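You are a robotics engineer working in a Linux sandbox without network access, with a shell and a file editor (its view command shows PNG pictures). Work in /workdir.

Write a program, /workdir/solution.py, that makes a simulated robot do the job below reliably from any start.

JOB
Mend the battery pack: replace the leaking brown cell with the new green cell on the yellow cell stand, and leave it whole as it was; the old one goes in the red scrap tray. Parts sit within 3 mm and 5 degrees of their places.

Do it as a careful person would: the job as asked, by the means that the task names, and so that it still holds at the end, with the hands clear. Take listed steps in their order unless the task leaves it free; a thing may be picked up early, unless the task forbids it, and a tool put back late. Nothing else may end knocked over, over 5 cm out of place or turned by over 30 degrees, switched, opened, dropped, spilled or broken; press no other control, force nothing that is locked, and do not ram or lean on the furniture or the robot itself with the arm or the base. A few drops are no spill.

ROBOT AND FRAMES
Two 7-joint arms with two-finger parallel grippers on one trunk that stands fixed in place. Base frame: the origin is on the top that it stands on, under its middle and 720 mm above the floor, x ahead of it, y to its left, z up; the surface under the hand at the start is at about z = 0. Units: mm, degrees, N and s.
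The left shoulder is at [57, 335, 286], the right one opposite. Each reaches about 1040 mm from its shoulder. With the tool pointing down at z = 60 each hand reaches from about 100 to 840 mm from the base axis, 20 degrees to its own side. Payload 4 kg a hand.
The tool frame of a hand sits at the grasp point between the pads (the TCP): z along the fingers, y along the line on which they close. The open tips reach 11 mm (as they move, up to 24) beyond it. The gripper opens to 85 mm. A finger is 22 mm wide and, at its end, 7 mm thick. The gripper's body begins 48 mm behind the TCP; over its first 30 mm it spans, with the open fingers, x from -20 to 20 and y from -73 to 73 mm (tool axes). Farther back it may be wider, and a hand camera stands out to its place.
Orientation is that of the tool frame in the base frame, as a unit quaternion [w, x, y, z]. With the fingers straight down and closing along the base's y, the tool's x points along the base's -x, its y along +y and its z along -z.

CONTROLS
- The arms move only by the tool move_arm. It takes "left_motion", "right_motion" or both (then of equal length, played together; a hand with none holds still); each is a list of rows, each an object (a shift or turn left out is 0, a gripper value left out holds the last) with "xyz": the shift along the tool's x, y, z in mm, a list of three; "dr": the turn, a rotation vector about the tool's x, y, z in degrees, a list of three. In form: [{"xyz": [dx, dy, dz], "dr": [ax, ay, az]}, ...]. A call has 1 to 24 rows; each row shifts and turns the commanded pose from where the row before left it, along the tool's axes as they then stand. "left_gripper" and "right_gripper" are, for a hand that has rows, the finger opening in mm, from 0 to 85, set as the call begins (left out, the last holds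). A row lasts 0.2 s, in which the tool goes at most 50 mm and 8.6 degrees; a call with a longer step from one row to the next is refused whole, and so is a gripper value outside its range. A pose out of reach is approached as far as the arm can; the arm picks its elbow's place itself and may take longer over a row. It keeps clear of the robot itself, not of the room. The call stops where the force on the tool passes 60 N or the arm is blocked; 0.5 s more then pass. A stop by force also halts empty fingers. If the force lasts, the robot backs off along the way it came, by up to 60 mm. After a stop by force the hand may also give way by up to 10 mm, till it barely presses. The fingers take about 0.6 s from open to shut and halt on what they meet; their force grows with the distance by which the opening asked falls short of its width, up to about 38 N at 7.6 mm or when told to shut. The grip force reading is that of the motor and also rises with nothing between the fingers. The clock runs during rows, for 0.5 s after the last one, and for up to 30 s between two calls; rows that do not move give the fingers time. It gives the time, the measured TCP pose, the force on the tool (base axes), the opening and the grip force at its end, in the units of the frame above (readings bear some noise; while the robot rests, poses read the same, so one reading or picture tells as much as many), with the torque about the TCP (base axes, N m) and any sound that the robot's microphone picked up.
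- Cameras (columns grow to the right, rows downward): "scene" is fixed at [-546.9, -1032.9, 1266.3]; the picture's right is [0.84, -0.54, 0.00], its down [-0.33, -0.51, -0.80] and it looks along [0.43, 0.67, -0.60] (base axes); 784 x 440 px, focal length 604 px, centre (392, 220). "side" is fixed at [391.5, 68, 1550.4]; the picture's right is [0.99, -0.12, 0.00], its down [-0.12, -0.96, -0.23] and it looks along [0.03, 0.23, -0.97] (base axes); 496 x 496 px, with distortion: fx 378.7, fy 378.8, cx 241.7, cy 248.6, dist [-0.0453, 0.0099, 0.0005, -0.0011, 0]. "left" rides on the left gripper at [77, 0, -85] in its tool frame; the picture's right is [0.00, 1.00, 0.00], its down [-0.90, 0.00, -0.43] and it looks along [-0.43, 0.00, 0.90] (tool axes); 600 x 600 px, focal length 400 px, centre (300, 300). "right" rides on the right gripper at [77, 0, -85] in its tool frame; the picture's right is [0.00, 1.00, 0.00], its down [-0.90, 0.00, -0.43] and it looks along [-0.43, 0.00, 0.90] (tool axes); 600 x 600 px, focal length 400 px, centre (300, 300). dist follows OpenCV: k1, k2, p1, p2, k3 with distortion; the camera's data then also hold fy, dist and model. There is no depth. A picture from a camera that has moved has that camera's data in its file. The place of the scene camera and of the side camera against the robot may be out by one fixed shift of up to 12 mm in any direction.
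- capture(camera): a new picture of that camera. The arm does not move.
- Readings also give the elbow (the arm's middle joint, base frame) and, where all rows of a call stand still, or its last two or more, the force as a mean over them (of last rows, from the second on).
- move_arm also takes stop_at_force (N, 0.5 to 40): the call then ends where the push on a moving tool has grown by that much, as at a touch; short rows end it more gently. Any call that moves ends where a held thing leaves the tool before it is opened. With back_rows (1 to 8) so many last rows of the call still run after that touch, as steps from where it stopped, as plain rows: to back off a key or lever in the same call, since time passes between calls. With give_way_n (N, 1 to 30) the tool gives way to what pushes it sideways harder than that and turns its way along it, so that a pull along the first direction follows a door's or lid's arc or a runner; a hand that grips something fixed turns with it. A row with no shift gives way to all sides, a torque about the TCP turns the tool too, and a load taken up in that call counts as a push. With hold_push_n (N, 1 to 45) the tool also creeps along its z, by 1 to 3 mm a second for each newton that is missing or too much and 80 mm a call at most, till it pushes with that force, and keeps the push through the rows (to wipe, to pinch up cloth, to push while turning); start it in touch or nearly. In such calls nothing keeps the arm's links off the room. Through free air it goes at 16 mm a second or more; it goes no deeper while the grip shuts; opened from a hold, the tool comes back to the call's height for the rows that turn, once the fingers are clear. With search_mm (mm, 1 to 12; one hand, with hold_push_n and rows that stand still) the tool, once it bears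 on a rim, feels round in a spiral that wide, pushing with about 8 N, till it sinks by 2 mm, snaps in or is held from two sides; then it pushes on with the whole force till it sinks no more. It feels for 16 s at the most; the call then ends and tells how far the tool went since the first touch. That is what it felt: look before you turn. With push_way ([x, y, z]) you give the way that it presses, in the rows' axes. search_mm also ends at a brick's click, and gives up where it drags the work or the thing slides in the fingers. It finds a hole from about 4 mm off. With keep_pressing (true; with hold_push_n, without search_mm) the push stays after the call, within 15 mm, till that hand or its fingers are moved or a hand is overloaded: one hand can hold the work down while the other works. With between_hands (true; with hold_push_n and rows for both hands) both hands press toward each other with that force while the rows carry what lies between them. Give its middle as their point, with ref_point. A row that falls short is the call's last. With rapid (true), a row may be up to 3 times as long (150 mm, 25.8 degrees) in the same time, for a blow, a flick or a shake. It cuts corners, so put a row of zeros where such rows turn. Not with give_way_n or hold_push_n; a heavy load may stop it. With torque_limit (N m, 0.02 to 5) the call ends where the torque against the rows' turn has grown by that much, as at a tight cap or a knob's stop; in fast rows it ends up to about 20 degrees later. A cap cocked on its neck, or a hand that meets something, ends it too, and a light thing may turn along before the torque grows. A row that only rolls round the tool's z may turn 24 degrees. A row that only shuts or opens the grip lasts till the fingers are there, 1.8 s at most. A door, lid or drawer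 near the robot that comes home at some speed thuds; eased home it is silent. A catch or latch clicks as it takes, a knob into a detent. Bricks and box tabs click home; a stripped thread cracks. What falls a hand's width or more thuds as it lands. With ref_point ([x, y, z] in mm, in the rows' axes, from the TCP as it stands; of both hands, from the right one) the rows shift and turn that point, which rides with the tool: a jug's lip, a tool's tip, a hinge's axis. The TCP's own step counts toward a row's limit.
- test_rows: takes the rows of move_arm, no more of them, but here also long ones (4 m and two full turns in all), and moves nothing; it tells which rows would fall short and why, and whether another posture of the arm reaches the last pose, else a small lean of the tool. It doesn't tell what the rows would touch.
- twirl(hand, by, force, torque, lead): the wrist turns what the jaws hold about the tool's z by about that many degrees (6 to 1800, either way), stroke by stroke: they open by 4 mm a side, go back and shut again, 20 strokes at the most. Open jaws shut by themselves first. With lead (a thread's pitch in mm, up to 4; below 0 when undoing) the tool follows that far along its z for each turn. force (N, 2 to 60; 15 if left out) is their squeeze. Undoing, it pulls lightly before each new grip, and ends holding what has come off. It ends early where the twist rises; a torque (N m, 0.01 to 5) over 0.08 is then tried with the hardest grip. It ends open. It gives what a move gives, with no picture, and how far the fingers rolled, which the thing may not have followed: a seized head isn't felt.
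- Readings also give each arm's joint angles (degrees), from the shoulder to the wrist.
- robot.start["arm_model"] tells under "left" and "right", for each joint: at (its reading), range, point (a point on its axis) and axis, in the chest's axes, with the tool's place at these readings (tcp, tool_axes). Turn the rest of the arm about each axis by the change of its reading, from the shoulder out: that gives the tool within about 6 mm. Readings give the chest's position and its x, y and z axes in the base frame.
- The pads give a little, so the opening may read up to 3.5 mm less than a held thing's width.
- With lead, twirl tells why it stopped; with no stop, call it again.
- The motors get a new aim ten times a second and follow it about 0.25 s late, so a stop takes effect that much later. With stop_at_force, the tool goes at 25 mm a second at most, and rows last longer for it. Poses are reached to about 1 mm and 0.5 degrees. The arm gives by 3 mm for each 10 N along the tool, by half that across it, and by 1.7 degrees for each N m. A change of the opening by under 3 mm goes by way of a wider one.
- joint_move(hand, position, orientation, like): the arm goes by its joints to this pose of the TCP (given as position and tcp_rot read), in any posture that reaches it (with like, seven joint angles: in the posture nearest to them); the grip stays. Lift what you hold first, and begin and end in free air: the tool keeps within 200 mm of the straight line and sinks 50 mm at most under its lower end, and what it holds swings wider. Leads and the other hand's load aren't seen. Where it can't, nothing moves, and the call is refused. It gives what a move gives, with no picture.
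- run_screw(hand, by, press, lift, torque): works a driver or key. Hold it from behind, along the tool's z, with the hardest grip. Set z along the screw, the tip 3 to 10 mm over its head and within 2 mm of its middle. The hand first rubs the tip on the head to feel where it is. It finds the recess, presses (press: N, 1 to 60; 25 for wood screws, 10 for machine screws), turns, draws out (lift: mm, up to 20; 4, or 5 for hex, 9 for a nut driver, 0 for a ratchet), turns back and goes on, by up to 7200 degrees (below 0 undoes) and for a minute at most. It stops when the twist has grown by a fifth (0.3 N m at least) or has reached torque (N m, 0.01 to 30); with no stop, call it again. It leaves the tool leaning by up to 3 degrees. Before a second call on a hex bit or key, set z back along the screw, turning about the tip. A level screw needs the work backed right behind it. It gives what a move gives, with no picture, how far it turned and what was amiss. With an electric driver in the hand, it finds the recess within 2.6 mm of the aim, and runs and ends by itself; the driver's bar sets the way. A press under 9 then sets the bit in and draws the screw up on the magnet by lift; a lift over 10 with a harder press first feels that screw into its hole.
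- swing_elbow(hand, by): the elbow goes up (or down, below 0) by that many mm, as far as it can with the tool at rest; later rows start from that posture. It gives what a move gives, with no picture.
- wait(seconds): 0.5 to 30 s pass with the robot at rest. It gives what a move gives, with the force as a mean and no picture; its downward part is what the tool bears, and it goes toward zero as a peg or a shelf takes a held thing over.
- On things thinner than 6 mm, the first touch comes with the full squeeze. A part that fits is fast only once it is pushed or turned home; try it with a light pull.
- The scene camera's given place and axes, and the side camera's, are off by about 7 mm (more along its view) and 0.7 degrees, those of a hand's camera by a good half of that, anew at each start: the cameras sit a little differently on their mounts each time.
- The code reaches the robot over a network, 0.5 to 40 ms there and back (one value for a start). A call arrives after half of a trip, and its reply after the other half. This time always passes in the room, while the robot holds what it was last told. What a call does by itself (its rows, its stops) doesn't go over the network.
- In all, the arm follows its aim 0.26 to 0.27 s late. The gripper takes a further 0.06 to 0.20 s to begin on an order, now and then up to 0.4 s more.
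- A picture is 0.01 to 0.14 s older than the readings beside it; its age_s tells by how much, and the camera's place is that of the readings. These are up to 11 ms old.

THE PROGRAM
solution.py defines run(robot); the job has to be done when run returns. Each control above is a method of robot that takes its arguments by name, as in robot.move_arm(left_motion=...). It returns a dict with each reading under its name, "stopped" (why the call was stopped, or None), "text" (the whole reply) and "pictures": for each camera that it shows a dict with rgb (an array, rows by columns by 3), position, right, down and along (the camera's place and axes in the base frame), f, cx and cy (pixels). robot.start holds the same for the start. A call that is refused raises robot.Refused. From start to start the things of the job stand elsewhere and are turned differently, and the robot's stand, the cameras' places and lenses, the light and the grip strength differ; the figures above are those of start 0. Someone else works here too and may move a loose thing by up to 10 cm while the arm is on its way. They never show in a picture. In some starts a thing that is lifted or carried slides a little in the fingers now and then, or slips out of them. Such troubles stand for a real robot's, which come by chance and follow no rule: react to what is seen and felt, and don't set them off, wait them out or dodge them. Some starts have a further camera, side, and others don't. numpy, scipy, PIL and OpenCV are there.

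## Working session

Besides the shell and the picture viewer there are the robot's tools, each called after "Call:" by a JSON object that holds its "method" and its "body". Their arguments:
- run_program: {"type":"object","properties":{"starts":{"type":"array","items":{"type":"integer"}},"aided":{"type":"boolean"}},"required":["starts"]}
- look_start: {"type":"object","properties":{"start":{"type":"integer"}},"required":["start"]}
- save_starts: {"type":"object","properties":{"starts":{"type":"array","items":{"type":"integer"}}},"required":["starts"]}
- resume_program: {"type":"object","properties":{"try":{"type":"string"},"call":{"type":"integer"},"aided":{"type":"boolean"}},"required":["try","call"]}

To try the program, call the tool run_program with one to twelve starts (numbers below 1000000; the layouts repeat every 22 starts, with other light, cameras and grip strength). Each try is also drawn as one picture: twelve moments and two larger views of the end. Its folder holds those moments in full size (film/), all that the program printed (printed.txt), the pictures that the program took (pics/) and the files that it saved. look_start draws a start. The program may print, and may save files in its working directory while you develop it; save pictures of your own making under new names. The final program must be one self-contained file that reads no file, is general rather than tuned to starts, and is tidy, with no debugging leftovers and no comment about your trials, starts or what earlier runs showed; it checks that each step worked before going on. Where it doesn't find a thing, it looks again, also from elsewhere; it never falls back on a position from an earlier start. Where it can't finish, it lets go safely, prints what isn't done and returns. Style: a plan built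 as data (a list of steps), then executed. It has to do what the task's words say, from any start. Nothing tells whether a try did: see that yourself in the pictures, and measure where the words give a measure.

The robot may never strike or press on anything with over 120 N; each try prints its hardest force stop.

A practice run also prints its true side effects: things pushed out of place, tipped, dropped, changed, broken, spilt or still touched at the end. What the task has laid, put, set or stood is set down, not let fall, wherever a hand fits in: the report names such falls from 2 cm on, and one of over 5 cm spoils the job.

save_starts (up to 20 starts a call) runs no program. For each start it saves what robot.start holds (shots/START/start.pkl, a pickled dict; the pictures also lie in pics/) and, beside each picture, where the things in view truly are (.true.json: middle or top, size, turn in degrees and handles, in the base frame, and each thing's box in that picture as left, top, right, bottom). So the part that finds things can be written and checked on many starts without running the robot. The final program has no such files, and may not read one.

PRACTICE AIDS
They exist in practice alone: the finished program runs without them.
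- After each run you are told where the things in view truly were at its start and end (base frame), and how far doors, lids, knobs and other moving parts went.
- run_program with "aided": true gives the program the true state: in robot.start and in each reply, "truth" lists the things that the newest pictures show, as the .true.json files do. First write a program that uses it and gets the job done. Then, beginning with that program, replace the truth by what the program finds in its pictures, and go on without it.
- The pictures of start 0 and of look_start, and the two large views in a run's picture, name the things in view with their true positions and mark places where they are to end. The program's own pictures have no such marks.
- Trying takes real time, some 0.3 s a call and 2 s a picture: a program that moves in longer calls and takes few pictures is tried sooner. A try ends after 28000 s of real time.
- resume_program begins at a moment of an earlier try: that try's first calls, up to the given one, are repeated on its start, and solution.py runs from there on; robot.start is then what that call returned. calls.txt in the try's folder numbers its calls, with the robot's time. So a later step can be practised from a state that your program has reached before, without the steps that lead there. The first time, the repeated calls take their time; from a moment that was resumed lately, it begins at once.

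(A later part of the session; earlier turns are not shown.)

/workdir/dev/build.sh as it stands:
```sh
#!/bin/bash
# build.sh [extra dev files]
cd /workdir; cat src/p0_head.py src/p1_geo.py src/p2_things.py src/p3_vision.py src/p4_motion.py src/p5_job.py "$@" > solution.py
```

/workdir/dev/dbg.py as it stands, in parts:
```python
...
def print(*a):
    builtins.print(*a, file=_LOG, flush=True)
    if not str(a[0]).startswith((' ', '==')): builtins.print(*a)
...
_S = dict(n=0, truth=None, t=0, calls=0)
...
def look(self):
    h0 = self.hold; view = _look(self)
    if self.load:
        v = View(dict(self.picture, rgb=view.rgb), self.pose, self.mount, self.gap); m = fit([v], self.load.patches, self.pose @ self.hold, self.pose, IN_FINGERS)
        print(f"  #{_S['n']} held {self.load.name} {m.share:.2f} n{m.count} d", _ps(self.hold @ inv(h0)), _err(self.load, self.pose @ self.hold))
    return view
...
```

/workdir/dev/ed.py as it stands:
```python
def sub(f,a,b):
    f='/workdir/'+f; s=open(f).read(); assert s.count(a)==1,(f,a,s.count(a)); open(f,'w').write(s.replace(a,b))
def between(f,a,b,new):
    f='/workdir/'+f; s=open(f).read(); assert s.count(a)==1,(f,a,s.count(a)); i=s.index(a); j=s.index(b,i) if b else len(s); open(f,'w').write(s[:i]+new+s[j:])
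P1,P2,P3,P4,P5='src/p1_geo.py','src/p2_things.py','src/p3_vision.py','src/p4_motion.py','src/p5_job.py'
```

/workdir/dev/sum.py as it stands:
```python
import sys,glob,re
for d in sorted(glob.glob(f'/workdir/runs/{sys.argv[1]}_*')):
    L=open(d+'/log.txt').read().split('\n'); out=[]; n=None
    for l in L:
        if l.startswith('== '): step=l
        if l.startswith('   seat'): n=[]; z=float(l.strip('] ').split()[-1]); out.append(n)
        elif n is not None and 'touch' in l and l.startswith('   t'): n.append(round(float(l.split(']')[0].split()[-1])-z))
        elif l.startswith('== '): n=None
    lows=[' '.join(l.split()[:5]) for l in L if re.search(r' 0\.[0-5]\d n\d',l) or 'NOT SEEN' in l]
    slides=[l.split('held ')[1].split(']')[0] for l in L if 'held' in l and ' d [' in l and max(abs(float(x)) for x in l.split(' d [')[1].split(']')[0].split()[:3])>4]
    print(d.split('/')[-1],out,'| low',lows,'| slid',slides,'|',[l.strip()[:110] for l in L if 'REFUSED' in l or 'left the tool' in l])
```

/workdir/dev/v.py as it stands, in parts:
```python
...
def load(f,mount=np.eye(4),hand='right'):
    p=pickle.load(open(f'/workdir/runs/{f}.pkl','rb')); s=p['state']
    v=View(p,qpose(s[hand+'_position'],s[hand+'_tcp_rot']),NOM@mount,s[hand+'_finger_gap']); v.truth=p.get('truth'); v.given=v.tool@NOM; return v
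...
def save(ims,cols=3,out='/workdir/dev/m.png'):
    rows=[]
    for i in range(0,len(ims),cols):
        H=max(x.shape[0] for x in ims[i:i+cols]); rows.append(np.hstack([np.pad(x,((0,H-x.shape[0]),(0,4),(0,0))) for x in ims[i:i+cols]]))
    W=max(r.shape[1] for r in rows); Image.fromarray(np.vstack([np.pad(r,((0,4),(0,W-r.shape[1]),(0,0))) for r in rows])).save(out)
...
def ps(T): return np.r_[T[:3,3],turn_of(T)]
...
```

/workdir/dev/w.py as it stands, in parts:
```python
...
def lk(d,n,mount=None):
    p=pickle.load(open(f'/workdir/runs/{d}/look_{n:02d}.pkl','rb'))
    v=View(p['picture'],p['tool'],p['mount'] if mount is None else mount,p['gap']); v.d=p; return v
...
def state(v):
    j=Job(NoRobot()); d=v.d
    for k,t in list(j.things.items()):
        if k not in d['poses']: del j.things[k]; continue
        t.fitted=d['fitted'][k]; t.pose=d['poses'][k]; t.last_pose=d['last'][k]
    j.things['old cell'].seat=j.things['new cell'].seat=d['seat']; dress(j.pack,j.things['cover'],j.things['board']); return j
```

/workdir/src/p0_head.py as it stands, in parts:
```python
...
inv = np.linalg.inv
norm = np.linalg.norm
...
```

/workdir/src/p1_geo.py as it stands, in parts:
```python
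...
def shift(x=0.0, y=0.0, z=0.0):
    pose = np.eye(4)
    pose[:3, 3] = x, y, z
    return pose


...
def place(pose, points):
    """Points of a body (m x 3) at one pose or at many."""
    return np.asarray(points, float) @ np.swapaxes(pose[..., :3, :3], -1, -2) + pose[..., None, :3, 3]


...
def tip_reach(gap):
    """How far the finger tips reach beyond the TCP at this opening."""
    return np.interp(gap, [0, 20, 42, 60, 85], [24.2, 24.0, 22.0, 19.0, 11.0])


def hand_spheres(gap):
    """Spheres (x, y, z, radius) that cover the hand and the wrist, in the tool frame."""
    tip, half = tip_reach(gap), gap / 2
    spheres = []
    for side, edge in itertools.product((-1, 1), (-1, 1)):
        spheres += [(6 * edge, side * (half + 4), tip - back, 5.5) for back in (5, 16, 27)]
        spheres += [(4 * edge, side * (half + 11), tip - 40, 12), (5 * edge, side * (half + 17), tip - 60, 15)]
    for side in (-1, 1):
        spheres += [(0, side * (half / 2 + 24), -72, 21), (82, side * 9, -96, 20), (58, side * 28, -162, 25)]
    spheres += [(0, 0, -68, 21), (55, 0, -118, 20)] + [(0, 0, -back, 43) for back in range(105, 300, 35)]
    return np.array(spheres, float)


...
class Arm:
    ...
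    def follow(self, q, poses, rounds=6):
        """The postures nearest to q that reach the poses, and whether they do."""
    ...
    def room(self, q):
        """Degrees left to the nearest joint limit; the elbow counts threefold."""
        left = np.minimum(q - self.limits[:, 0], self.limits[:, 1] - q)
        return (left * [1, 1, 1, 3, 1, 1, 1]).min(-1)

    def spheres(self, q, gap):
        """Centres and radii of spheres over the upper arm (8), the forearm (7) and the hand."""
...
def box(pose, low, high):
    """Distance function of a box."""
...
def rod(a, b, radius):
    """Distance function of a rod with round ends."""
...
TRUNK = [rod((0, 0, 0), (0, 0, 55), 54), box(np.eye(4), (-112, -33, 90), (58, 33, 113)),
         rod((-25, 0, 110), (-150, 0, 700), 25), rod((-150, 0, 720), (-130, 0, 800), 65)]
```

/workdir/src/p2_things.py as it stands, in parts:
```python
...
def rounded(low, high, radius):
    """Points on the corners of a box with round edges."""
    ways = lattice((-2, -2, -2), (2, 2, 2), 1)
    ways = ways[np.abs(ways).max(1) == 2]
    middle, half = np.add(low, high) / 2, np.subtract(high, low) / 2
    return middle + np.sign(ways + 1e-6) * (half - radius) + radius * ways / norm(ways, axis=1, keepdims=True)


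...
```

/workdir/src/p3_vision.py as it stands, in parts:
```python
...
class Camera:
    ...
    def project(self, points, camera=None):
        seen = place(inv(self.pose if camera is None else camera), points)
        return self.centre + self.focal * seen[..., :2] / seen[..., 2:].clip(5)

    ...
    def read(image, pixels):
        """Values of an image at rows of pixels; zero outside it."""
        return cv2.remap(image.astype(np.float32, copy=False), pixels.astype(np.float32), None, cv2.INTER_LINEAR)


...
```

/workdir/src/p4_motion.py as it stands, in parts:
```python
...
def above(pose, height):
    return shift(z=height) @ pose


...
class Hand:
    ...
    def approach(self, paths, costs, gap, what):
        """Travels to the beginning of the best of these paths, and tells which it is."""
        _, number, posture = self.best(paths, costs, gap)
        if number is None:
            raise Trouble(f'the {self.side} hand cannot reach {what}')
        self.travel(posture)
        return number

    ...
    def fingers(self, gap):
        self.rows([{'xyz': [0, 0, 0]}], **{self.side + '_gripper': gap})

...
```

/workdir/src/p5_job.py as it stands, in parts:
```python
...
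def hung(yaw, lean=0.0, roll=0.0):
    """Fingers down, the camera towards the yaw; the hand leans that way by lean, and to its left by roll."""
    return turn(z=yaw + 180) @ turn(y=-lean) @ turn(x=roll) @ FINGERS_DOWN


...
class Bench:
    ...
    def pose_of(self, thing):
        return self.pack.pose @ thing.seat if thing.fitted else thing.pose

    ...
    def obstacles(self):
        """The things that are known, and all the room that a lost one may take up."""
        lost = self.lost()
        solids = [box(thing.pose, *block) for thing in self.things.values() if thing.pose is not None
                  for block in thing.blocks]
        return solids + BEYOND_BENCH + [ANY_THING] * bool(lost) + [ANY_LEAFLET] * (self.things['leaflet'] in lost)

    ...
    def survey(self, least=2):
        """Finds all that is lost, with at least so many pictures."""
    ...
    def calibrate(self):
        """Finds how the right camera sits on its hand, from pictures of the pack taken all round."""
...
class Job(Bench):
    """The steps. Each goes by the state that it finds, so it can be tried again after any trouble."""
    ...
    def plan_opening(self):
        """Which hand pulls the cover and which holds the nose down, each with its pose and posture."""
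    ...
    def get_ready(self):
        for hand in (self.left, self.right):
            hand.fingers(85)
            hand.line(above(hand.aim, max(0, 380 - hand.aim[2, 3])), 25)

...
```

Call:
{"method": "run_program", "body": {"starts": [56,60,61,46], "aided": true}}

```text
start 56: the program ran to its end; ended at 408 s after 229 calls; force stops 0; side effects: none; picture: runs/028_start56/film.png
truly, at the start (base frame, mm): battery pack case middle [150.0, 110.0, 39.0], turned -73.0 degrees; green cell middle [103.0, -68.0, 9.0], turned -108.0 degrees; pack cover middle [145.0, 127.0, 61.0], turned -73.0 degrees; red scrap tray top [60.0, -170.0, 3.0], turned -90.0 degrees; leaflet middle [325.0, 128.0, 133.0], turned -90.0 degrees; yellow cell stand middle [157.0, -112.0, 10.0], turned -111.0 degrees; soldering station plug middle [774.0, 500.0, 20.0], turned 90.0 degrees
truly, at the end (base frame, mm): battery pack case middle [150.0, 110.0, 39.0], turned -73.0 degrees; green cell middle [152.0, 105.0, 37.0], turned 156.0 degrees; pack cover middle [145.0, 127.0, 61.0], turned -73.0 degrees; leaking brown cell middle [58.0, -192.0, 12.0], turned -41.0 degrees; red scrap tray top [60.0, -170.0, 3.0], turned -90.0 degrees; alcohol bottle cap middle [280.0, -660.0, 117.0], turned 90.0 degrees; parts washing cup middle [320.0, -560.0, 25.0], turned 90.0 degrees; cleaning alcohol bottle middle [280.0, -660.0, 58.0], turned 90.0 degrees; dusting brush middle [148.0, -515.0, 4.0], turned 10.0 degrees; blackened fuse middle [150.0, -400.0, 3.0], turned 100.0 degrees
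truly, parts that move: spares drawer slides from 0 (shut) to 280 (open) mm: 0 at the start, 0 to 0 on the way, 0 at the end; tool drawer slides from 0 (shut) to 280 (open) mm: 0 at the start, 0 to 0 on the way, 0 at the end
The pack is mended.

start 60: the program ran to its end; ended at 335 s after 196 calls; force stops 0; side effects: none; picture: runs/028_start60/film.png
truly, at the start (base frame, mm): battery pack case middle [101.0, 159.0, 39.0], turned -175.0 degrees; green cell middle [234.0, 111.0, 33.0], turned -27.0 degrees; pack cover middle [118.0, 160.0, 61.0], turned -175.0 degrees; red scrap tray top [60.0, -170.0, 3.0], turned -90.0 degrees; leaflet middle [402.0, 185.0, 133.0], turned -87.0 degrees; yellow cell stand middle [180.0, -125.0, 10.0], turned -90.0 degrees; soldering station switch middle [764.0, 669.0, 47.0], slid to 0.0 (shut 0.0, open 8.0); soldering station plug middle [774.0, 500.0, 20.0], turned 90.0 degrees; soldering station cord middle [818.0, 515.0, 38.0]; soldering station middle [788.0, 635.0, 12.0], turned 180.0 degrees; soldering heat dial middle [808.0, 667.0, 48.0], turned to 0.0 degrees (shut 0.0, open 120.0)
truly, at the end (base frame, mm): battery pack case middle [107.0, 162.0, 39.0], turned -175.0 degrees; green cell middle [170.0, 168.0, 37.0], turned -175.0 degrees; green cell middle [148.0, 166.0, 37.0], turned -175.0 degrees; green cell middle [125.0, 164.0, 37.0], turned -175.0 degrees; green cell middle [101.0, 162.0, 37.0], turned -28.0 degrees; green cell middle [79.0, 160.0, 37.0], turned -175.0 degrees; blue contact board middle [124.0, 164.0, 76.0], turned -175.0 degrees; pack cover middle [125.0, 164.0, 61.0], turned -175.0 degrees; leaking brown cell middle [52.0, -188.0, 12.0], turned -40.0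 degrees; red scrap tray top [60.0, -170.0, 3.0], turned -90.0 degrees; parts washing cup middle [320.0, -560.0, 25.0], turned 90.0 degrees; cleaning alcohol bottle middle [280.0, -660.0, 58.0], turned 90.0 degrees; dusting brush middle [148.0, -515.0, 4.0], turned 10.0 degrees; blackened fuse middle [150.0, -400.0, 3.0], turned 100.0 degrees
truly, parts that move: soldering station switch slides from 0 (shut) to 8 (open) mm: 0 at the start, 0 to 0 on the way, 0 at the end; soldering heat dial turns from 0 (shut) to 120 (open) degrees: 0 at the start, 0 to 0 on the way, 0 at the end; spares drawer slides from 0 (shut) to 280 (open) mm: 0 at the start, 0 to 0 on the way, 0 at the end
take the cover off: the cover does not come free
The pack is mended.

start 61: the program ran to its end; ended at 410 s after 219 calls; force stops 0; side effects: none; picture: runs/028_start61/film.png
truly, at the start (base frame, mm): battery pack case middle [127.0, 157.0, 39.0], turned -109.0 degrees; green cell middle [160.0, 3.0, 33.0], turned -153.0 degrees; pack cover middle [132.0, 174.0, 61.0], turned -109.0 degrees; red scrap tray top [60.0, -170.0, 3.0], turned -90.0 degrees; leaflet middle [351.0, 135.0, 133.0], turned -85.0 degrees; yellow cell stand middle [180.0, -125.0, 10.0], turned -90.0 degrees
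truly, at the end (base frame, mm): battery pack case middle [128.0, 157.0, 39.0], turned -109.0 degrees; green cell middle [126.0, 152.0, 37.0], turned -87.0 degrees; pack cover middle [133.0, 173.0, 61.0], turned -109.0 degrees; leaking brown cell middle [50.0, -183.0, 12.0], turned -38.0 degrees; red scrap tray top [60.0, -170.0, 3.0], turned -90.0 degrees; alcohol bottle cap middle [280.0, -660.0, 117.0], turned 90.0 degrees; parts washing cup middle [320.0, -560.0, 25.0], turned 90.0 degrees; cleaning alcohol bottle middle [280.0, -660.0, 58.0], turned 90.0 degrees; dusting brush middle [148.0, -515.0, 4.0], turned 10.0 degrees; blackened fuse middle [150.0, -400.0, 3.0], turned 100.0 degrees
truly, parts that move: spares drawer slides from 0 (shut) to 280 (open) mm: 0 at the start, 0 to 0 on the way, 0 at the end; tool drawer slides from 0 (shut) to 280 (open) mm: 0 at the start, 0 to 0 on the way, 0 at the end
take the cover off: the fingers met something on their way to the cover
The pack is mended.

start 46: the program ran to its end; ended at 444 s after 227 calls; force stops 0; side effects: none; picture: runs/028_start46/film.png
truly, at the start (base frame, mm): battery pack case middle [171.0, 113.0, 39.0], turned -45.0 degrees; green cell middle [285.0, -137.0, 9.0], turned -153.0 degrees; pack cover middle [159.0, 125.0, 61.0], turned -45.0 degrees; red scrap tray top [60.0, -170.0, 3.0], turned -90.0 degrees; leaflet middle [401.0, 191.0, 133.0], turned -95.0 degrees; yellow cell stand middle [233.0, -94.0, 10.0], turned -61.0 degrees; soldering station plug middle [774.0, 500.0, 20.0], turned 90.0 degrees; soldering station cord middle [818.0, 516.0, 38.0]
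truly, at the end (base frame, mm): battery pack case middle [170.0, 112.0, 39.0], turned -45.0 degrees; green cell middle [174.0, 109.0, 37.0], turned 12.0 degrees; pack cover middle [158.0, 125.0, 61.0], turned -45.0 degrees; leaking brown cell middle [51.0, -184.0, 12.0], turned -40.0 degrees; red scrap tray top [60.0, -170.0, 3.0], turned -90.0 degrees; parts washing cup middle [320.0, -560.0, 25.0], turned 90.0 degrees; cleaning alcohol bottle middle [280.0, -660.0, 58.0], turned 90.0 degrees; dusting brush middle [148.0, -515.0, 4.0], turned 10.0 degrees; blackened fuse middle [150.0, -400.0, 3.0], turned 100.0 degrees
truly, parts that move: spares drawer slides from 0 (shut) to 280 (open) mm: 0 at the start, 0 to 0 on the way, 0 at the end; tool drawer slides from 0 (shut) to 280 (open) mm: 0 at the start, 0 to 0 on the way, 0 at the end
fit the new cell: the right arm has lost the new cell
The pack is mended.
```

```bash
cd /workdir; python dev/sum.py 028 | cut -c1-700; grep -A14 "== take the cover off" runs/028_start60/log.txt | head -24| cut -c1-220;  grep -A12 "== take the cover off" runs/028_start61/log.txt | cut -c1-220 | head -24; grep -B8 -A10 "left the tool" runs/028_start46/log.txt | cut -c1-220
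```

```text
028_start46 [[0], [1], [1]] | low ['#12 held cover 0.58 n325', '#27 new cell NOT SEEN', '#41 held cover 0.50 n266'] | slid ['cover 0.58 n325 d [-1.3 -0.1  4.4 -0.1  0.3  0.3'] | ['t274 c137 right [364.7 -98.  100.7] F[-0.3 -0.3  0.2] gap 0.0 stopped in row 12 (right hand): the held thing l']
028_start56 [[1], [2], [1]] | low [] | slid [] | []
028_start60 [[0], [1], [40, 1]] | low ['#1 new cell 0.57 n24', '#7 new cell 0.59 n24', '#15 held cover 0.55 n347'] | slid ['cover 0.55 n347 d [-2.9  1.3 14.   4.1 13.4 -3. '] | []
028_start61 [[0], [0], [0]] | low [] | slid [] | []
== take the cover off t34 c22
  #9 pack 0.99 n583 [100.6 158.9  39. ] err [-0.4 -0.1  0. ] yaw -175.2/-175.0 tilt 0.0/0
  #10 pack 0.94 n562 [104.6 158.2  39. ] err [ 3.6 -0.8  0. ] yaw -175.7/-175.0 tilt 0.0/0
   grasp left cover gap 41.9 tcp [143.7 163.   89.5] lean 24 F[-0.1  0.2  0.1]
   t73 c38 right [ 22.5 151.3  49.9] F[-0.1 -0.3  1.2] gap 0.0 touch
   t77 c40 left [143.6 163.3 101. ] F[ 1.3  0.  -0.4] gap 41.9  heard: pop
   weight 0.62
   t80 c42 left [143.7 163.  116.1] F[ 1.2 -0.6 -1.5] gap 41.9 touch
  #11 held cover 0.84 n529 d [-0.   0.5 -1.1 -0.1 -1.8 -0.2] [119.3 161.   87.9] err [ 1.3  0.  -0.1] yaw -175.1/-175.0 tilt 1.6/2
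   t83 c45 left [142.5 161.7 122.4] F[ 1.7  0.7 -1.4] gap 41.9 touch
  #12 held cover 0.81 n509 d [ 0.8 -0.   0.1 -0.1 -4.4  0.2] [118.9 160.   93.1] err [ 0.9 -0.   0.1] yaw -176.2/-176.0 tilt 4.8/5
   t87 c48 left [143.3 162.3 135.4] F[ 3.8  2.1 -0.9] gap 41.9 touch
  #13 held cover 0.82 n505 d [  2.   -0.    0.3  -0.1 -11.2   0.1] [121.4 160.8 104.3] err [1.4 0.8 1.3] yaw -175.6/-176.0 tilt 11.4/11
   t90 c51 left [144.9 162.5 134.2] F[ 3.5  0.1 -1.5] gap 41.9 touch
  #14 held cover 0.85 n477 d [  3.2  -0.    0.5  -0.  -12.5   0.1] [121.  160.6 104.4] err [1.  0.6 0.4] yaw -175.5/-175.0 tilt 12.6/12
--
== take the cover off t99 c56
  #15 held cover 0.55 n347 d [-2.9  1.3 14.   4.1 13.4 -3. ] [176.9  30.5  73.3] err [ 0.9  5.5 -2.7] yaw 155.3/156.0 tilt 13.6/20
   t123 c67 left [220.7   5.4  70.3] F[-0.4  0.2  1. ] gap 45.3 touch
== take the contact board off t132 c73
  #16 pack 0.91 n483 [107.9 161.1  39. ] err [-0.1  0.1  0. ] yaw -174.9/-175.0 tilt 0.0/0
   grasp right board gap 16.1 tcp [125.9 162.6  96. ] lean 0 F[-0.1  0.   0.2]
  #17 held board 0.99 n162 d [ 1.   0.3 -1.4 -0.1 -0.3 -0. ] [125.7 162.9 122.9] err [ 0.7 -0.1  0.9] yaw -174.8/-175.0 tilt 0.3/0
  #18 held board 1.00 n162 d [-0.1  0.   0.7  0.  -0.4 -0. ] [189.6 250.6  51.1] err [ 0.6 -0.4  1.1] yaw 179.8/180.0 tilt 0.5/0
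== take the cover off t36 c23
  #9 pack 0.93 n677 [126.6 157.2  39. ] err [-0.4  0.2  0. ] yaw -108.9/-109.0 tilt 0.0/0
  #10 pack 0.97 n533 [122.9 153.8  39. ] err [-4.1 -3.2  0. ] yaw -108.5/-109.0 tilt 0.0/0
   t68 c39 left [130.3 169.6  99.9] F[-0.2  1.   1. ] gap 66.6 touch
take the cover off: the fingers met something on their way to the cover
== take the cover off t93 c48
  #11 pack 0.93 n657 [126.3 156.7  39. ] err [-0.7 -0.3  0. ] yaw -108.9/-109.0 tilt 0.0/0
  #12 pack 0.99 n531 [127.1 157.4  39. ] err [0.1 0.4 0. ] yaw -108.7/-109.0 tilt 0.0/0
   grasp left cover gap 42.1 tcp [137.1 187.3  90.2] lean 24 F[-0.2  0.1  0.2]
   t142 c68 right [106.2  78.1  48.8] F[-0.2 -0.3  1. ] gap 0.0 touch
   t146 c70 left [137.1 187.9 101.4] F[ 0.1 -0.3 -0.3] gap 42.1  heard: pop
   weight 0.52
  #13 held cover 0.95 n464 d [ 0.7  0.6 -0.5 -0.1  0.2 -0.2] [133.4 173.8 123.8] err [ 0.4 -0.2 -0.2] yaw -108.8/-109.0 tilt 0.3/0
  #14 held cover 0.62 n302 d [-0.1  0.  -0.  -0.   0.  -0.1] [ 314.7 -225.    75.1] err [-0.3  1.   0.1] yaw 30.2/30.0 tilt 0.3/0
   t178 c87 left [ 303.4 -232.9   60. ] F[ 0.4 -0.6  0.4] gap 42.1 touch
== take the contact board off t195 c96
  #15 pack 0.95 n629 [126.6 157.3  39. ] err [-0.4  0.3  0. ] yaw -109.1/-109.0 tilt 0.0/0
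   grasp right board gap 16.0 tcp [132.4 174.2  95.6] lean 0 F[-0.2 -0.1  0.2]
  #22 new cell 1.00 n126 [ 284.6 -137.3    9. ] err [-0.4 -0.3 -0. ] yaw -62.8/-153.0 tilt 90.0/90
   grasp right new cell gap 18.6 tcp [ 294.8 -157.5   27.4] lean 35 F[-0.  -0.1  0. ]
  #23 held new cell 1.00 n100 d [ 0.1  0.  -0.9 -0.   0.6  0.1] [ 285.1 -137.7   55.5] err [0.1 0.3 1.5] yaw 107.0/-153.0 tilt 90.6/90
  #24 held new cell 0.93 n94 d [ 0. -0.  0. -0. -0.  0.] [365.1 -99.7  77.3] err [ 1.1 -0.7  0.3] yaw 150.1/60.0 tilt 0.2/1
   t253 c123 right [ 380.3 -107.9   55.2] F[-0.3 -0.8  0.5] gap 18.6 touch
  #25 new cell 0.98 n88 [364.1 -98.4  32.5] err [ 0.1 -0.4 -0.5] yaw 156.3/60.0 tilt 0.0/0
  #26 new cell 0.85 n105 [364.1 -98.4  32.5] err [ 0.1 -0.4 -0.5] yaw 150.5/60.0 tilt 0.0/0
   grasp right new cell gap 18.0 tcp [364.3 -98.7  62. ] lean 0 F[ 0.1 -0.1 -0.2]
   t274 c137 right [364.7 -98.  100.7] F[-0.3 -0.3  0.2] gap 0.0 stopped in row 12 (right hand): the held thing left the tool; the commanded pose is now the measured one
fit the new cell: the right arm has lost the new cell
  #27 new cell NOT SEEN
  #28 new cell 0.64 n28 [363.5 -99.9  32.5] err [ 0.5 -0.9 -0.5] yaw -10.3/53.0 tilt 0.0/0
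== fit the new cell t295 c144
  #29 new cell 1.00 n89 [363.  -99.1  32.5] err [-0.  -0.1 -0.5] yaw -7.5/53.0 tilt 0.0/0
  #30 new cell 0.88 n108 [362.7 -99.   32.5] err [-0.3 -0.  -0.5] yaw -5.8/53.0 tilt 0.0/0
   grasp right new cell gap 18.2 tcp [363.  -99.3  62.9] lean 0 F[-0.2 -0.   0. ]
  #31 held new cell 0.64 n68 d [-0.3  0.  -1.   0.2  0.1 -0. ] [363.  -98.8  77.8] err [ 0.   0.2 -0.2] yaw -5.4/53.0 tilt 0.3/0
  #32 held new cell 0.75 n79 d [ 0.2 -0.  -0.2  0.  -0.2 -0. ] [210.  144.5 134.3] err [0.  0.5 0.3] yaw -45.2/13.0 tilt 0.3/0
  #32 pack 0.83 n298 [170.3 112.6  39. ] err [-0.7 -0.4  0. ] yaw -45.6/-45.0 tilt 0.0/0
```

```bash
cd /workdir; cat > dev/t.py <<'E'
exec(open('/workdir/dev/w.py').read())
ims=[]
for d,n in [('028_start60',10),('028_start60',11),('028_start60',13),('028_start60',15),('028_start61',10),('028_start61',12)]:
    v=lk(d,n); ims.append((v.rgb*1.3).clip(0,255).astype(np.uint8)[:520])
save(ims,3)
E
python dev/t.py
```

```text
(no output)
```

View /workdir/dev/m.png

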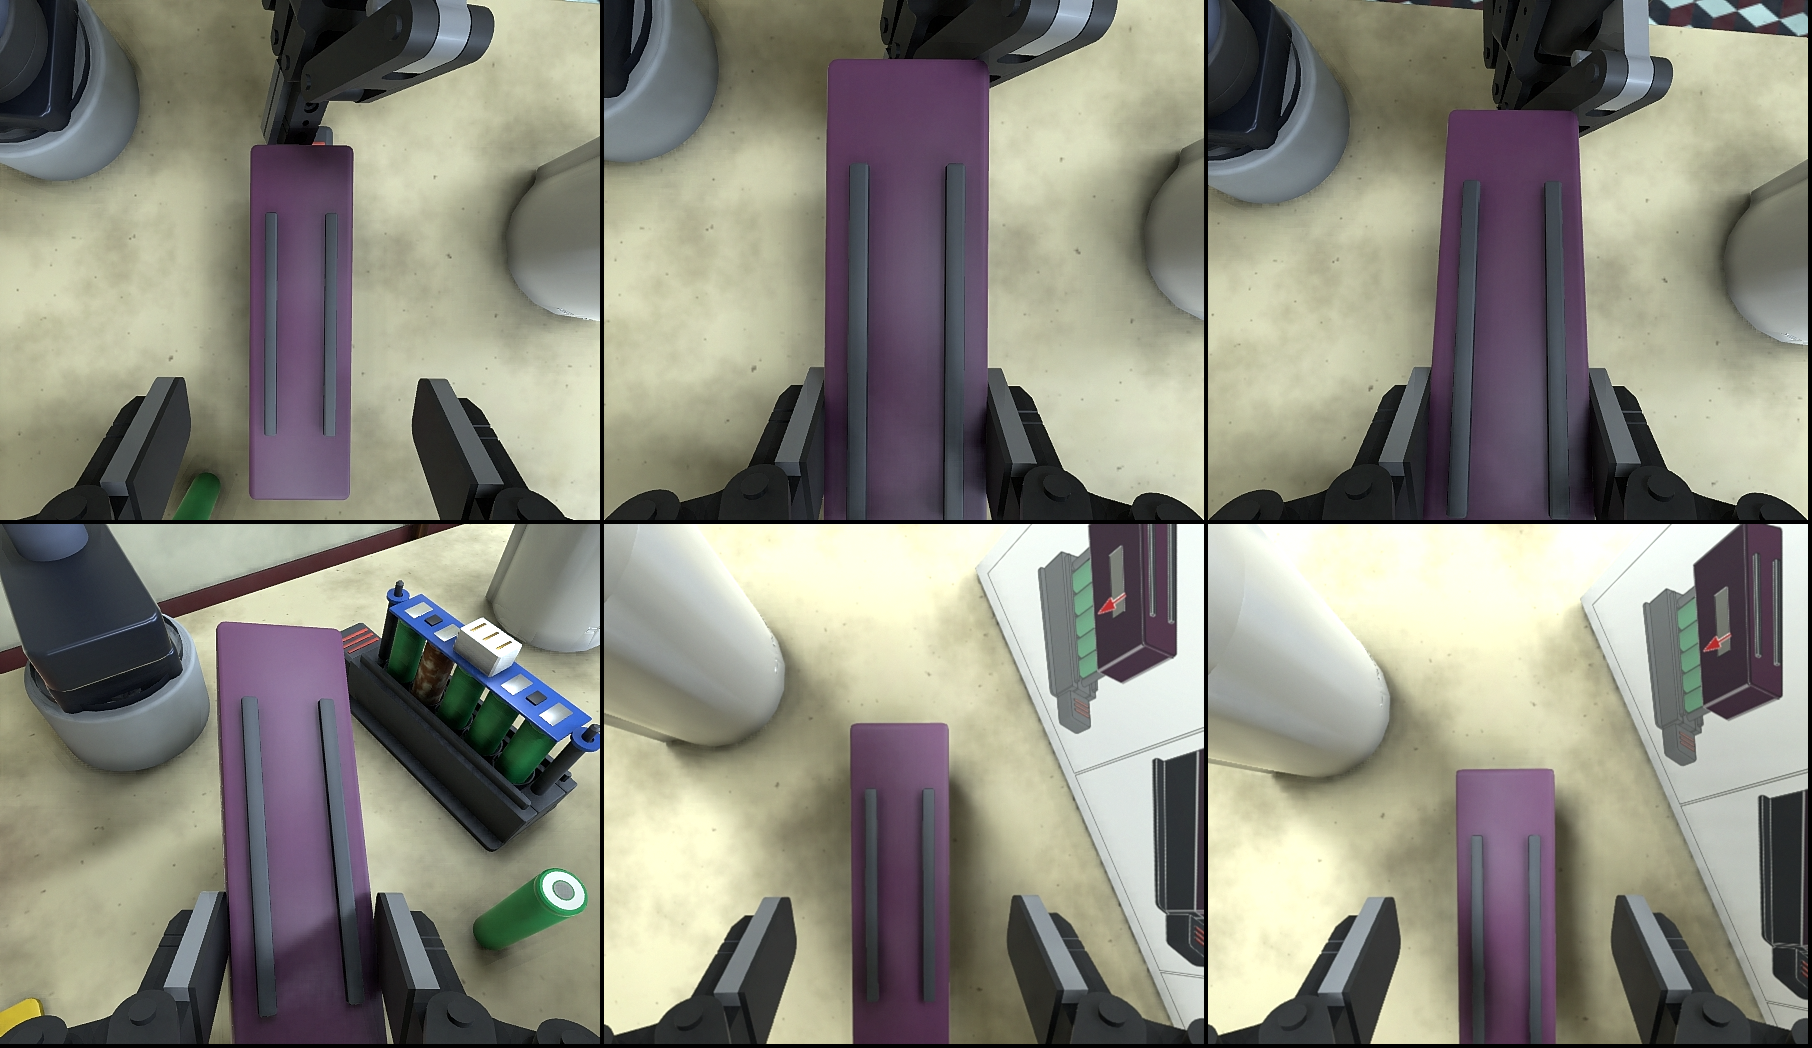

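```bash
cd /workdir; cat > dev/t.py <<'E'
exec(open('/workdir/dev/w.py').read())
ims=[]
for d,lay in [('028_start60',16),('028_start61',17)]:
    v=lk(d,10); j=state(v)
    (pu,pull,pq),(ho,press,hq)=j.plan_opening()
    print(d,pu.side,ps(pull),v.d['tool'][:3,3],'press',ps(press),'rel',ps(inv(j.pack.pose)@press), 'axes in pack',(inv(j.pack.pose)@press)[:3,:3].T.round(2).tolist())
    cover=j.things['cover']; lifted=box(j.pose_of(cover),(-73,-21,0),(73,21,125))
    low=ho.arm.follow([hq],press[None])[0]; c,r=ho.arm.spheres(low,0); room=lifted(c)[0]-r; k=room.argsort()[:4]; print(' cover room',room[k],hand_spheres(0)[k-15])
    c1,r1=ho.arm.spheres(hq[None],0); q=pu.arm.follow([pq],above(pull,10)[None])[0]; c2,r2=pu.arm.spheres(q,66)
    D=norm(c1[0][:,None]-c2[0],axis=2)-r1[:,None]-r2; 
    for f in np.argsort(D.ravel())[:4]:
        a,b=np.unravel_index(f,D.shape); print(' arm room',D[a,b].round(1),a,b,hand_spheres(0)[a-15] if a>14 else '',hand_spheres(66)[b-15] if b>14 else '')
    for s in j.obstacles()+TRUNK+[rod(h.arm.shoulder*(1,1,0),h.arm.shoulder,55) for h in (j.right,)]:
        x=s(c2[0])-r2
        if x.min()<25: print('  obst',x.min().round(1),x.argmin(),c2[0][x.argmin()])
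    im=cv2.resize((v.rgb*1.6).clip(0,255).astype(np.uint8),None,fx=2,fy=2)
    for p,rr in zip(c1[0],r1):
        z=(inv(v.pose)@np.r_[p,1])[2]
        if z>30: cv2.circle(im,tuple((v.project(p[None])[0]*2).astype(int).tolist()),int(2*rr*400/z),(0,255,0),1)
    ims.append(im[:500,300:1100])
save(ims,2)
E
python dev/t.py
```

```text
028_start60 left [ 143.   162.5   89.4    6.6 -155.9    1.4] [143.3 162.3 151.6] press [  23.4  150.9   52.1 -137.5   96.6  -47.4] rel [  95.1    1.5   52.1  -90.2 -117.6    5.5] axes in pack [[-0.17, 0.91, 0.37], [0.87, 0.31, -0.37], [-0.46, 0.26, -0.85]]
 cover room [3.3 5.3 7.1 7.8] [[  6.   -4.   19.2   5.5]
 [ -6.   -4.   19.2   5.5]
 [  4.  -11.  -15.8  12. ]
 [  5.  -17.  -35.8  15. ]]
 arm room 76.5 36 36 [ 82.  -9. -96.  20.] [ 82.  -9. -96.  20.]
 arm room 79.4 35 39 [  0. -24. -72.  21.] [ 82.   9. -96.  20.]
 arm room 80.1 43 39 [   0.    0. -105.   43.] [ 82.   9. -96.  20.]
 arm room 83.1 35 36 [  0. -24. -72.  21.] [ 82.  -9. -96.  20.]
  obst 23.6 25 [140.5 199.4  85.9]
  obst 10.5 30 [129.6 198.5  90.8]
028_start61 left [ 130.6  169.    89.4 -133.2  -95.2  -28.3] [130.9 168.6 151.8] press [ 110.2   78.    47.1 -128.8  -48.3   19.5] rel [  97.8   10.1   47.1  -40.7 -152.    61.4] axes in pack [[-0.87, 0.5, 0.0], [0.36, 0.62, -0.69], [-0.35, -0.6, -0.72]]
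 cover room [ 6.   8.9  9.8 10.9] [[  6.   -4.   19.2   5.5]
 [  6.    4.   19.2   5.5]
 [  6.   -4.    8.2   5.5]
 [  4.  -11.  -15.8  12. ]]
 arm room 27.3 36 38 [ 82.  -9. -96.  20.] [  0.   40.5 -72.   21. ]
 arm room 27.6 36 29 [ 82.  -9. -96.  20.] [ -5.   50.  -42.9  15. ]
 arm room 28.5 35 43 [  0. -24. -72.  21.] [   0.    0. -105.   43.]
 arm room 31.7 36 34 [ 82.  -9. -96.  20.] [  5.   50.  -42.9  15. ]
  obst 23.6 25 [165.5 156.5  85.9]
  obst 10.5 30 [169.  166.9  90.8]
```

View /workdir/dev/m.png

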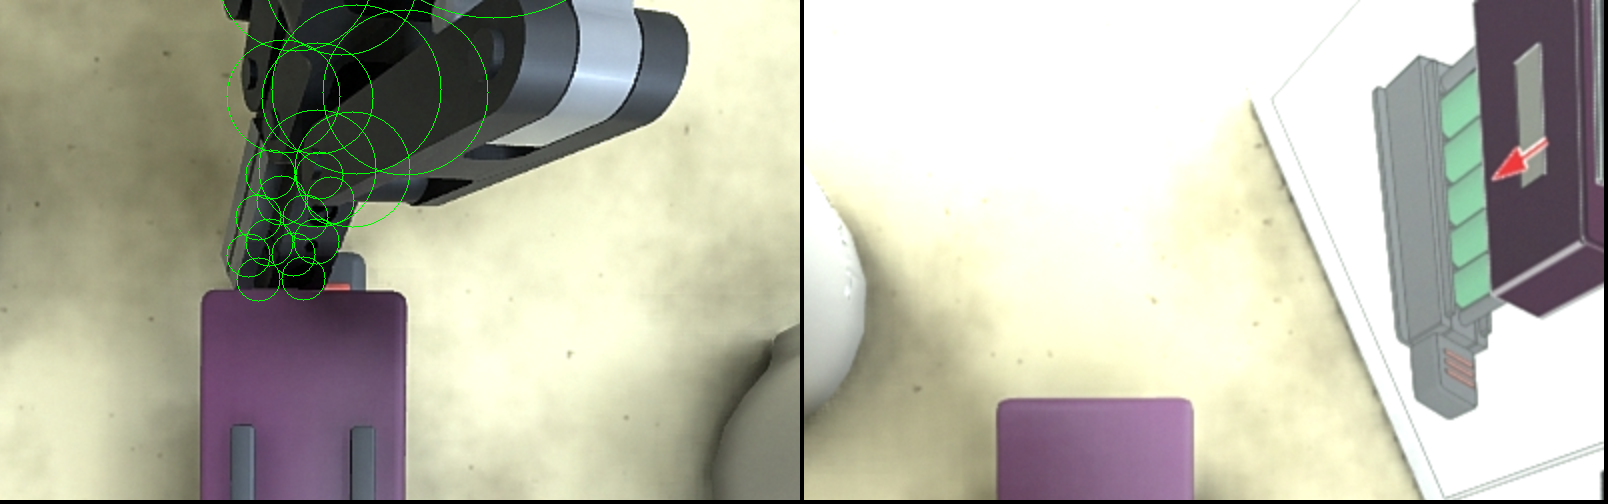

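```bash
cd /workdir; cat > dev/t.py <<'E'
exec(open('/workdir/dev/ed.py').read())
sub(P1, """    tip, half = tip_reach(gap), gap / 2
    spheres = []
""", """    tip, half = tip_reach(gap), gap / 2
    knuckles = np.linspace((half + 23, tip - 51), (np.interp(gap, [0, 42], [53, 59]), -63 - 0.28 * gap), 3)
    spheres = []
""")
sub(P1, """(5 * edge, side * (half + 17), tip - 60, 15)]
""", """(5 * edge, side * (half + 17), tip - 60, 15)]
        spheres += [(5 * edge, side * y, z, 12) for y, z in knuckles]
""")
E
python dev/t.py; cat > dev/x5.py <<'E'

def run(robot):
    job = Job(robot); job.get_ready(); job.survey(); job.calibrate()
    L, R = job.left, job.right
    n = 0
    for gap, yaws in ((0, (0, 90, 180)), (42, (0, 270)), (66, (180, 45))):
        L.fingers(gap)
        for yaw in yaws:
            try:
                L.approach((shift(230, 60, 330) @ hung(yaw))[None, None], 0, gap, 'x')
                target = np.array([230, 60, 420.])
                if n == 0:
                    tool = hung(90, -62)
                    seen = place(tool @ R.mount, [(0, -50, 330)])[0]
                    pose = shift(*(target - seen)) @ tool
                    tool = hung(270, 62)
                    seen = place(tool @ R.mount, [(0, -50, 330)])[0]
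                    R.approach(np.array([pose, shift(*(target - seen)) @ tool])[:, None], np.array([100, 0]), 85, 'y')
                n += 1
                v = R.look(); pickle.dump((L.q, L.gap, L.arm.spheres(L.q[None], L.gap), L.pose, _S['n']), open(f'other_{n}.pkl', 'wb'))
            except Trouble as t: print(t)
E
dev/build.sh dev/dbg.py dev/x5.py
```

```text
(no output)
```

Call:
{"method": "run_program", "body": {"starts": [60], "aided": true}}

```text
start 60: the program ran to its end; ended at 105 s after 47 calls; force stops 0; side effects: none; picture: runs/029_start60/film.png
truly, at the start (base frame, mm): battery pack case middle [101.0, 159.0, 39.0], turned -175.0 degrees; green cell middle [234.0, 111.0, 33.0], turned -27.0 degrees; pack cover middle [118.0, 160.0, 61.0], turned -175.0 degrees; red scrap tray top [60.0, -170.0, 3.0], turned -90.0 degrees; leaflet middle [402.0, 185.0, 133.0], turned -87.0 degrees; yellow cell stand middle [180.0, -125.0, 10.0], turned -90.0 degrees; soldering station switch middle [764.0, 669.0, 47.0], slid to 0.0 (shut 0.0, open 8.0); soldering station plug middle [774.0, 500.0, 20.0], turned 90.0 degrees; soldering station cord middle [818.0, 515.0, 38.0]; soldering station middle [788.0, 635.0, 12.0], turned 180.0 degrees; soldering heat dial middle [808.0, 667.0, 48.0], turned to 0.0 degrees (shut 0.0, open 120.0)
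truly, at the end (base frame, mm): battery pack case middle [101.0, 159.0, 39.0], turned -175.0 degrees; green cell middle [234.0, 111.0, 33.0], turned -27.0 degrees; pack cover middle [118.0, 160.0, 61.0], turned -175.0 degrees; red scrap tray top [60.0, -170.0, 3.0], turned -90.0 degrees; leaflet middle [402.0, 185.0, 133.0], turned -87.0 degrees; yellow cell stand middle [180.0, -125.0, 10.0], turned -90.0 degrees; red scrap tray middle [60.0, -170.0, 12.0], turned -90.0 degrees
truly, parts that move: soldering station switch slides from 0 (shut) to 8 (open) mm: 0 at the start, 0 to 0 on the way, 0 at the end; soldering heat dial turns from 0 (shut) to 120 (open) degrees: 0 at the start, 0 to 0 on the way, 0 at the end; spares drawer slides from 0 (shut) to 280 (open) mm: 0 at the start, 0 to 0 on the way, 0 at the end
```

```bash
cd /workdir; cat > dev/t.py <<'E'
exec(open('/workdir/dev/w.py').read())
ims=[]
for f in sorted(glob.glob('runs/029_start60/other_*.pkl')):
    q,gap,(c,r),pose,n=pickle.load(open(f,'rb')); v=lk('029_start60',n)
    S=1.5; im=cv2.resize((v.rgb*1.6).clip(0,255).astype(np.uint8),None,fx=S,fy=S); m=np.zeros(im.shape[:2],np.uint8)
    for p,rr in zip(c[0],r):
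        w=rounded((-rr,)*3,(rr,)*3,rr)+p
        if (inv(v.pose)@np.r_[p,1])[2]>60: cv2.fillConvexPoly(m,cv2.convexHull((v.project(w)*S).astype(np.int32)),1)
    cv2.drawContours(im,cv2.findContours(m,cv2.RETR_LIST,cv2.CHAIN_APPROX_NONE)[0],-1,(0,255,0),1)
    ims.append(im[:600,230:670])
save(ims,4)
E
python dev/t.py
```

```text
(no output)
```

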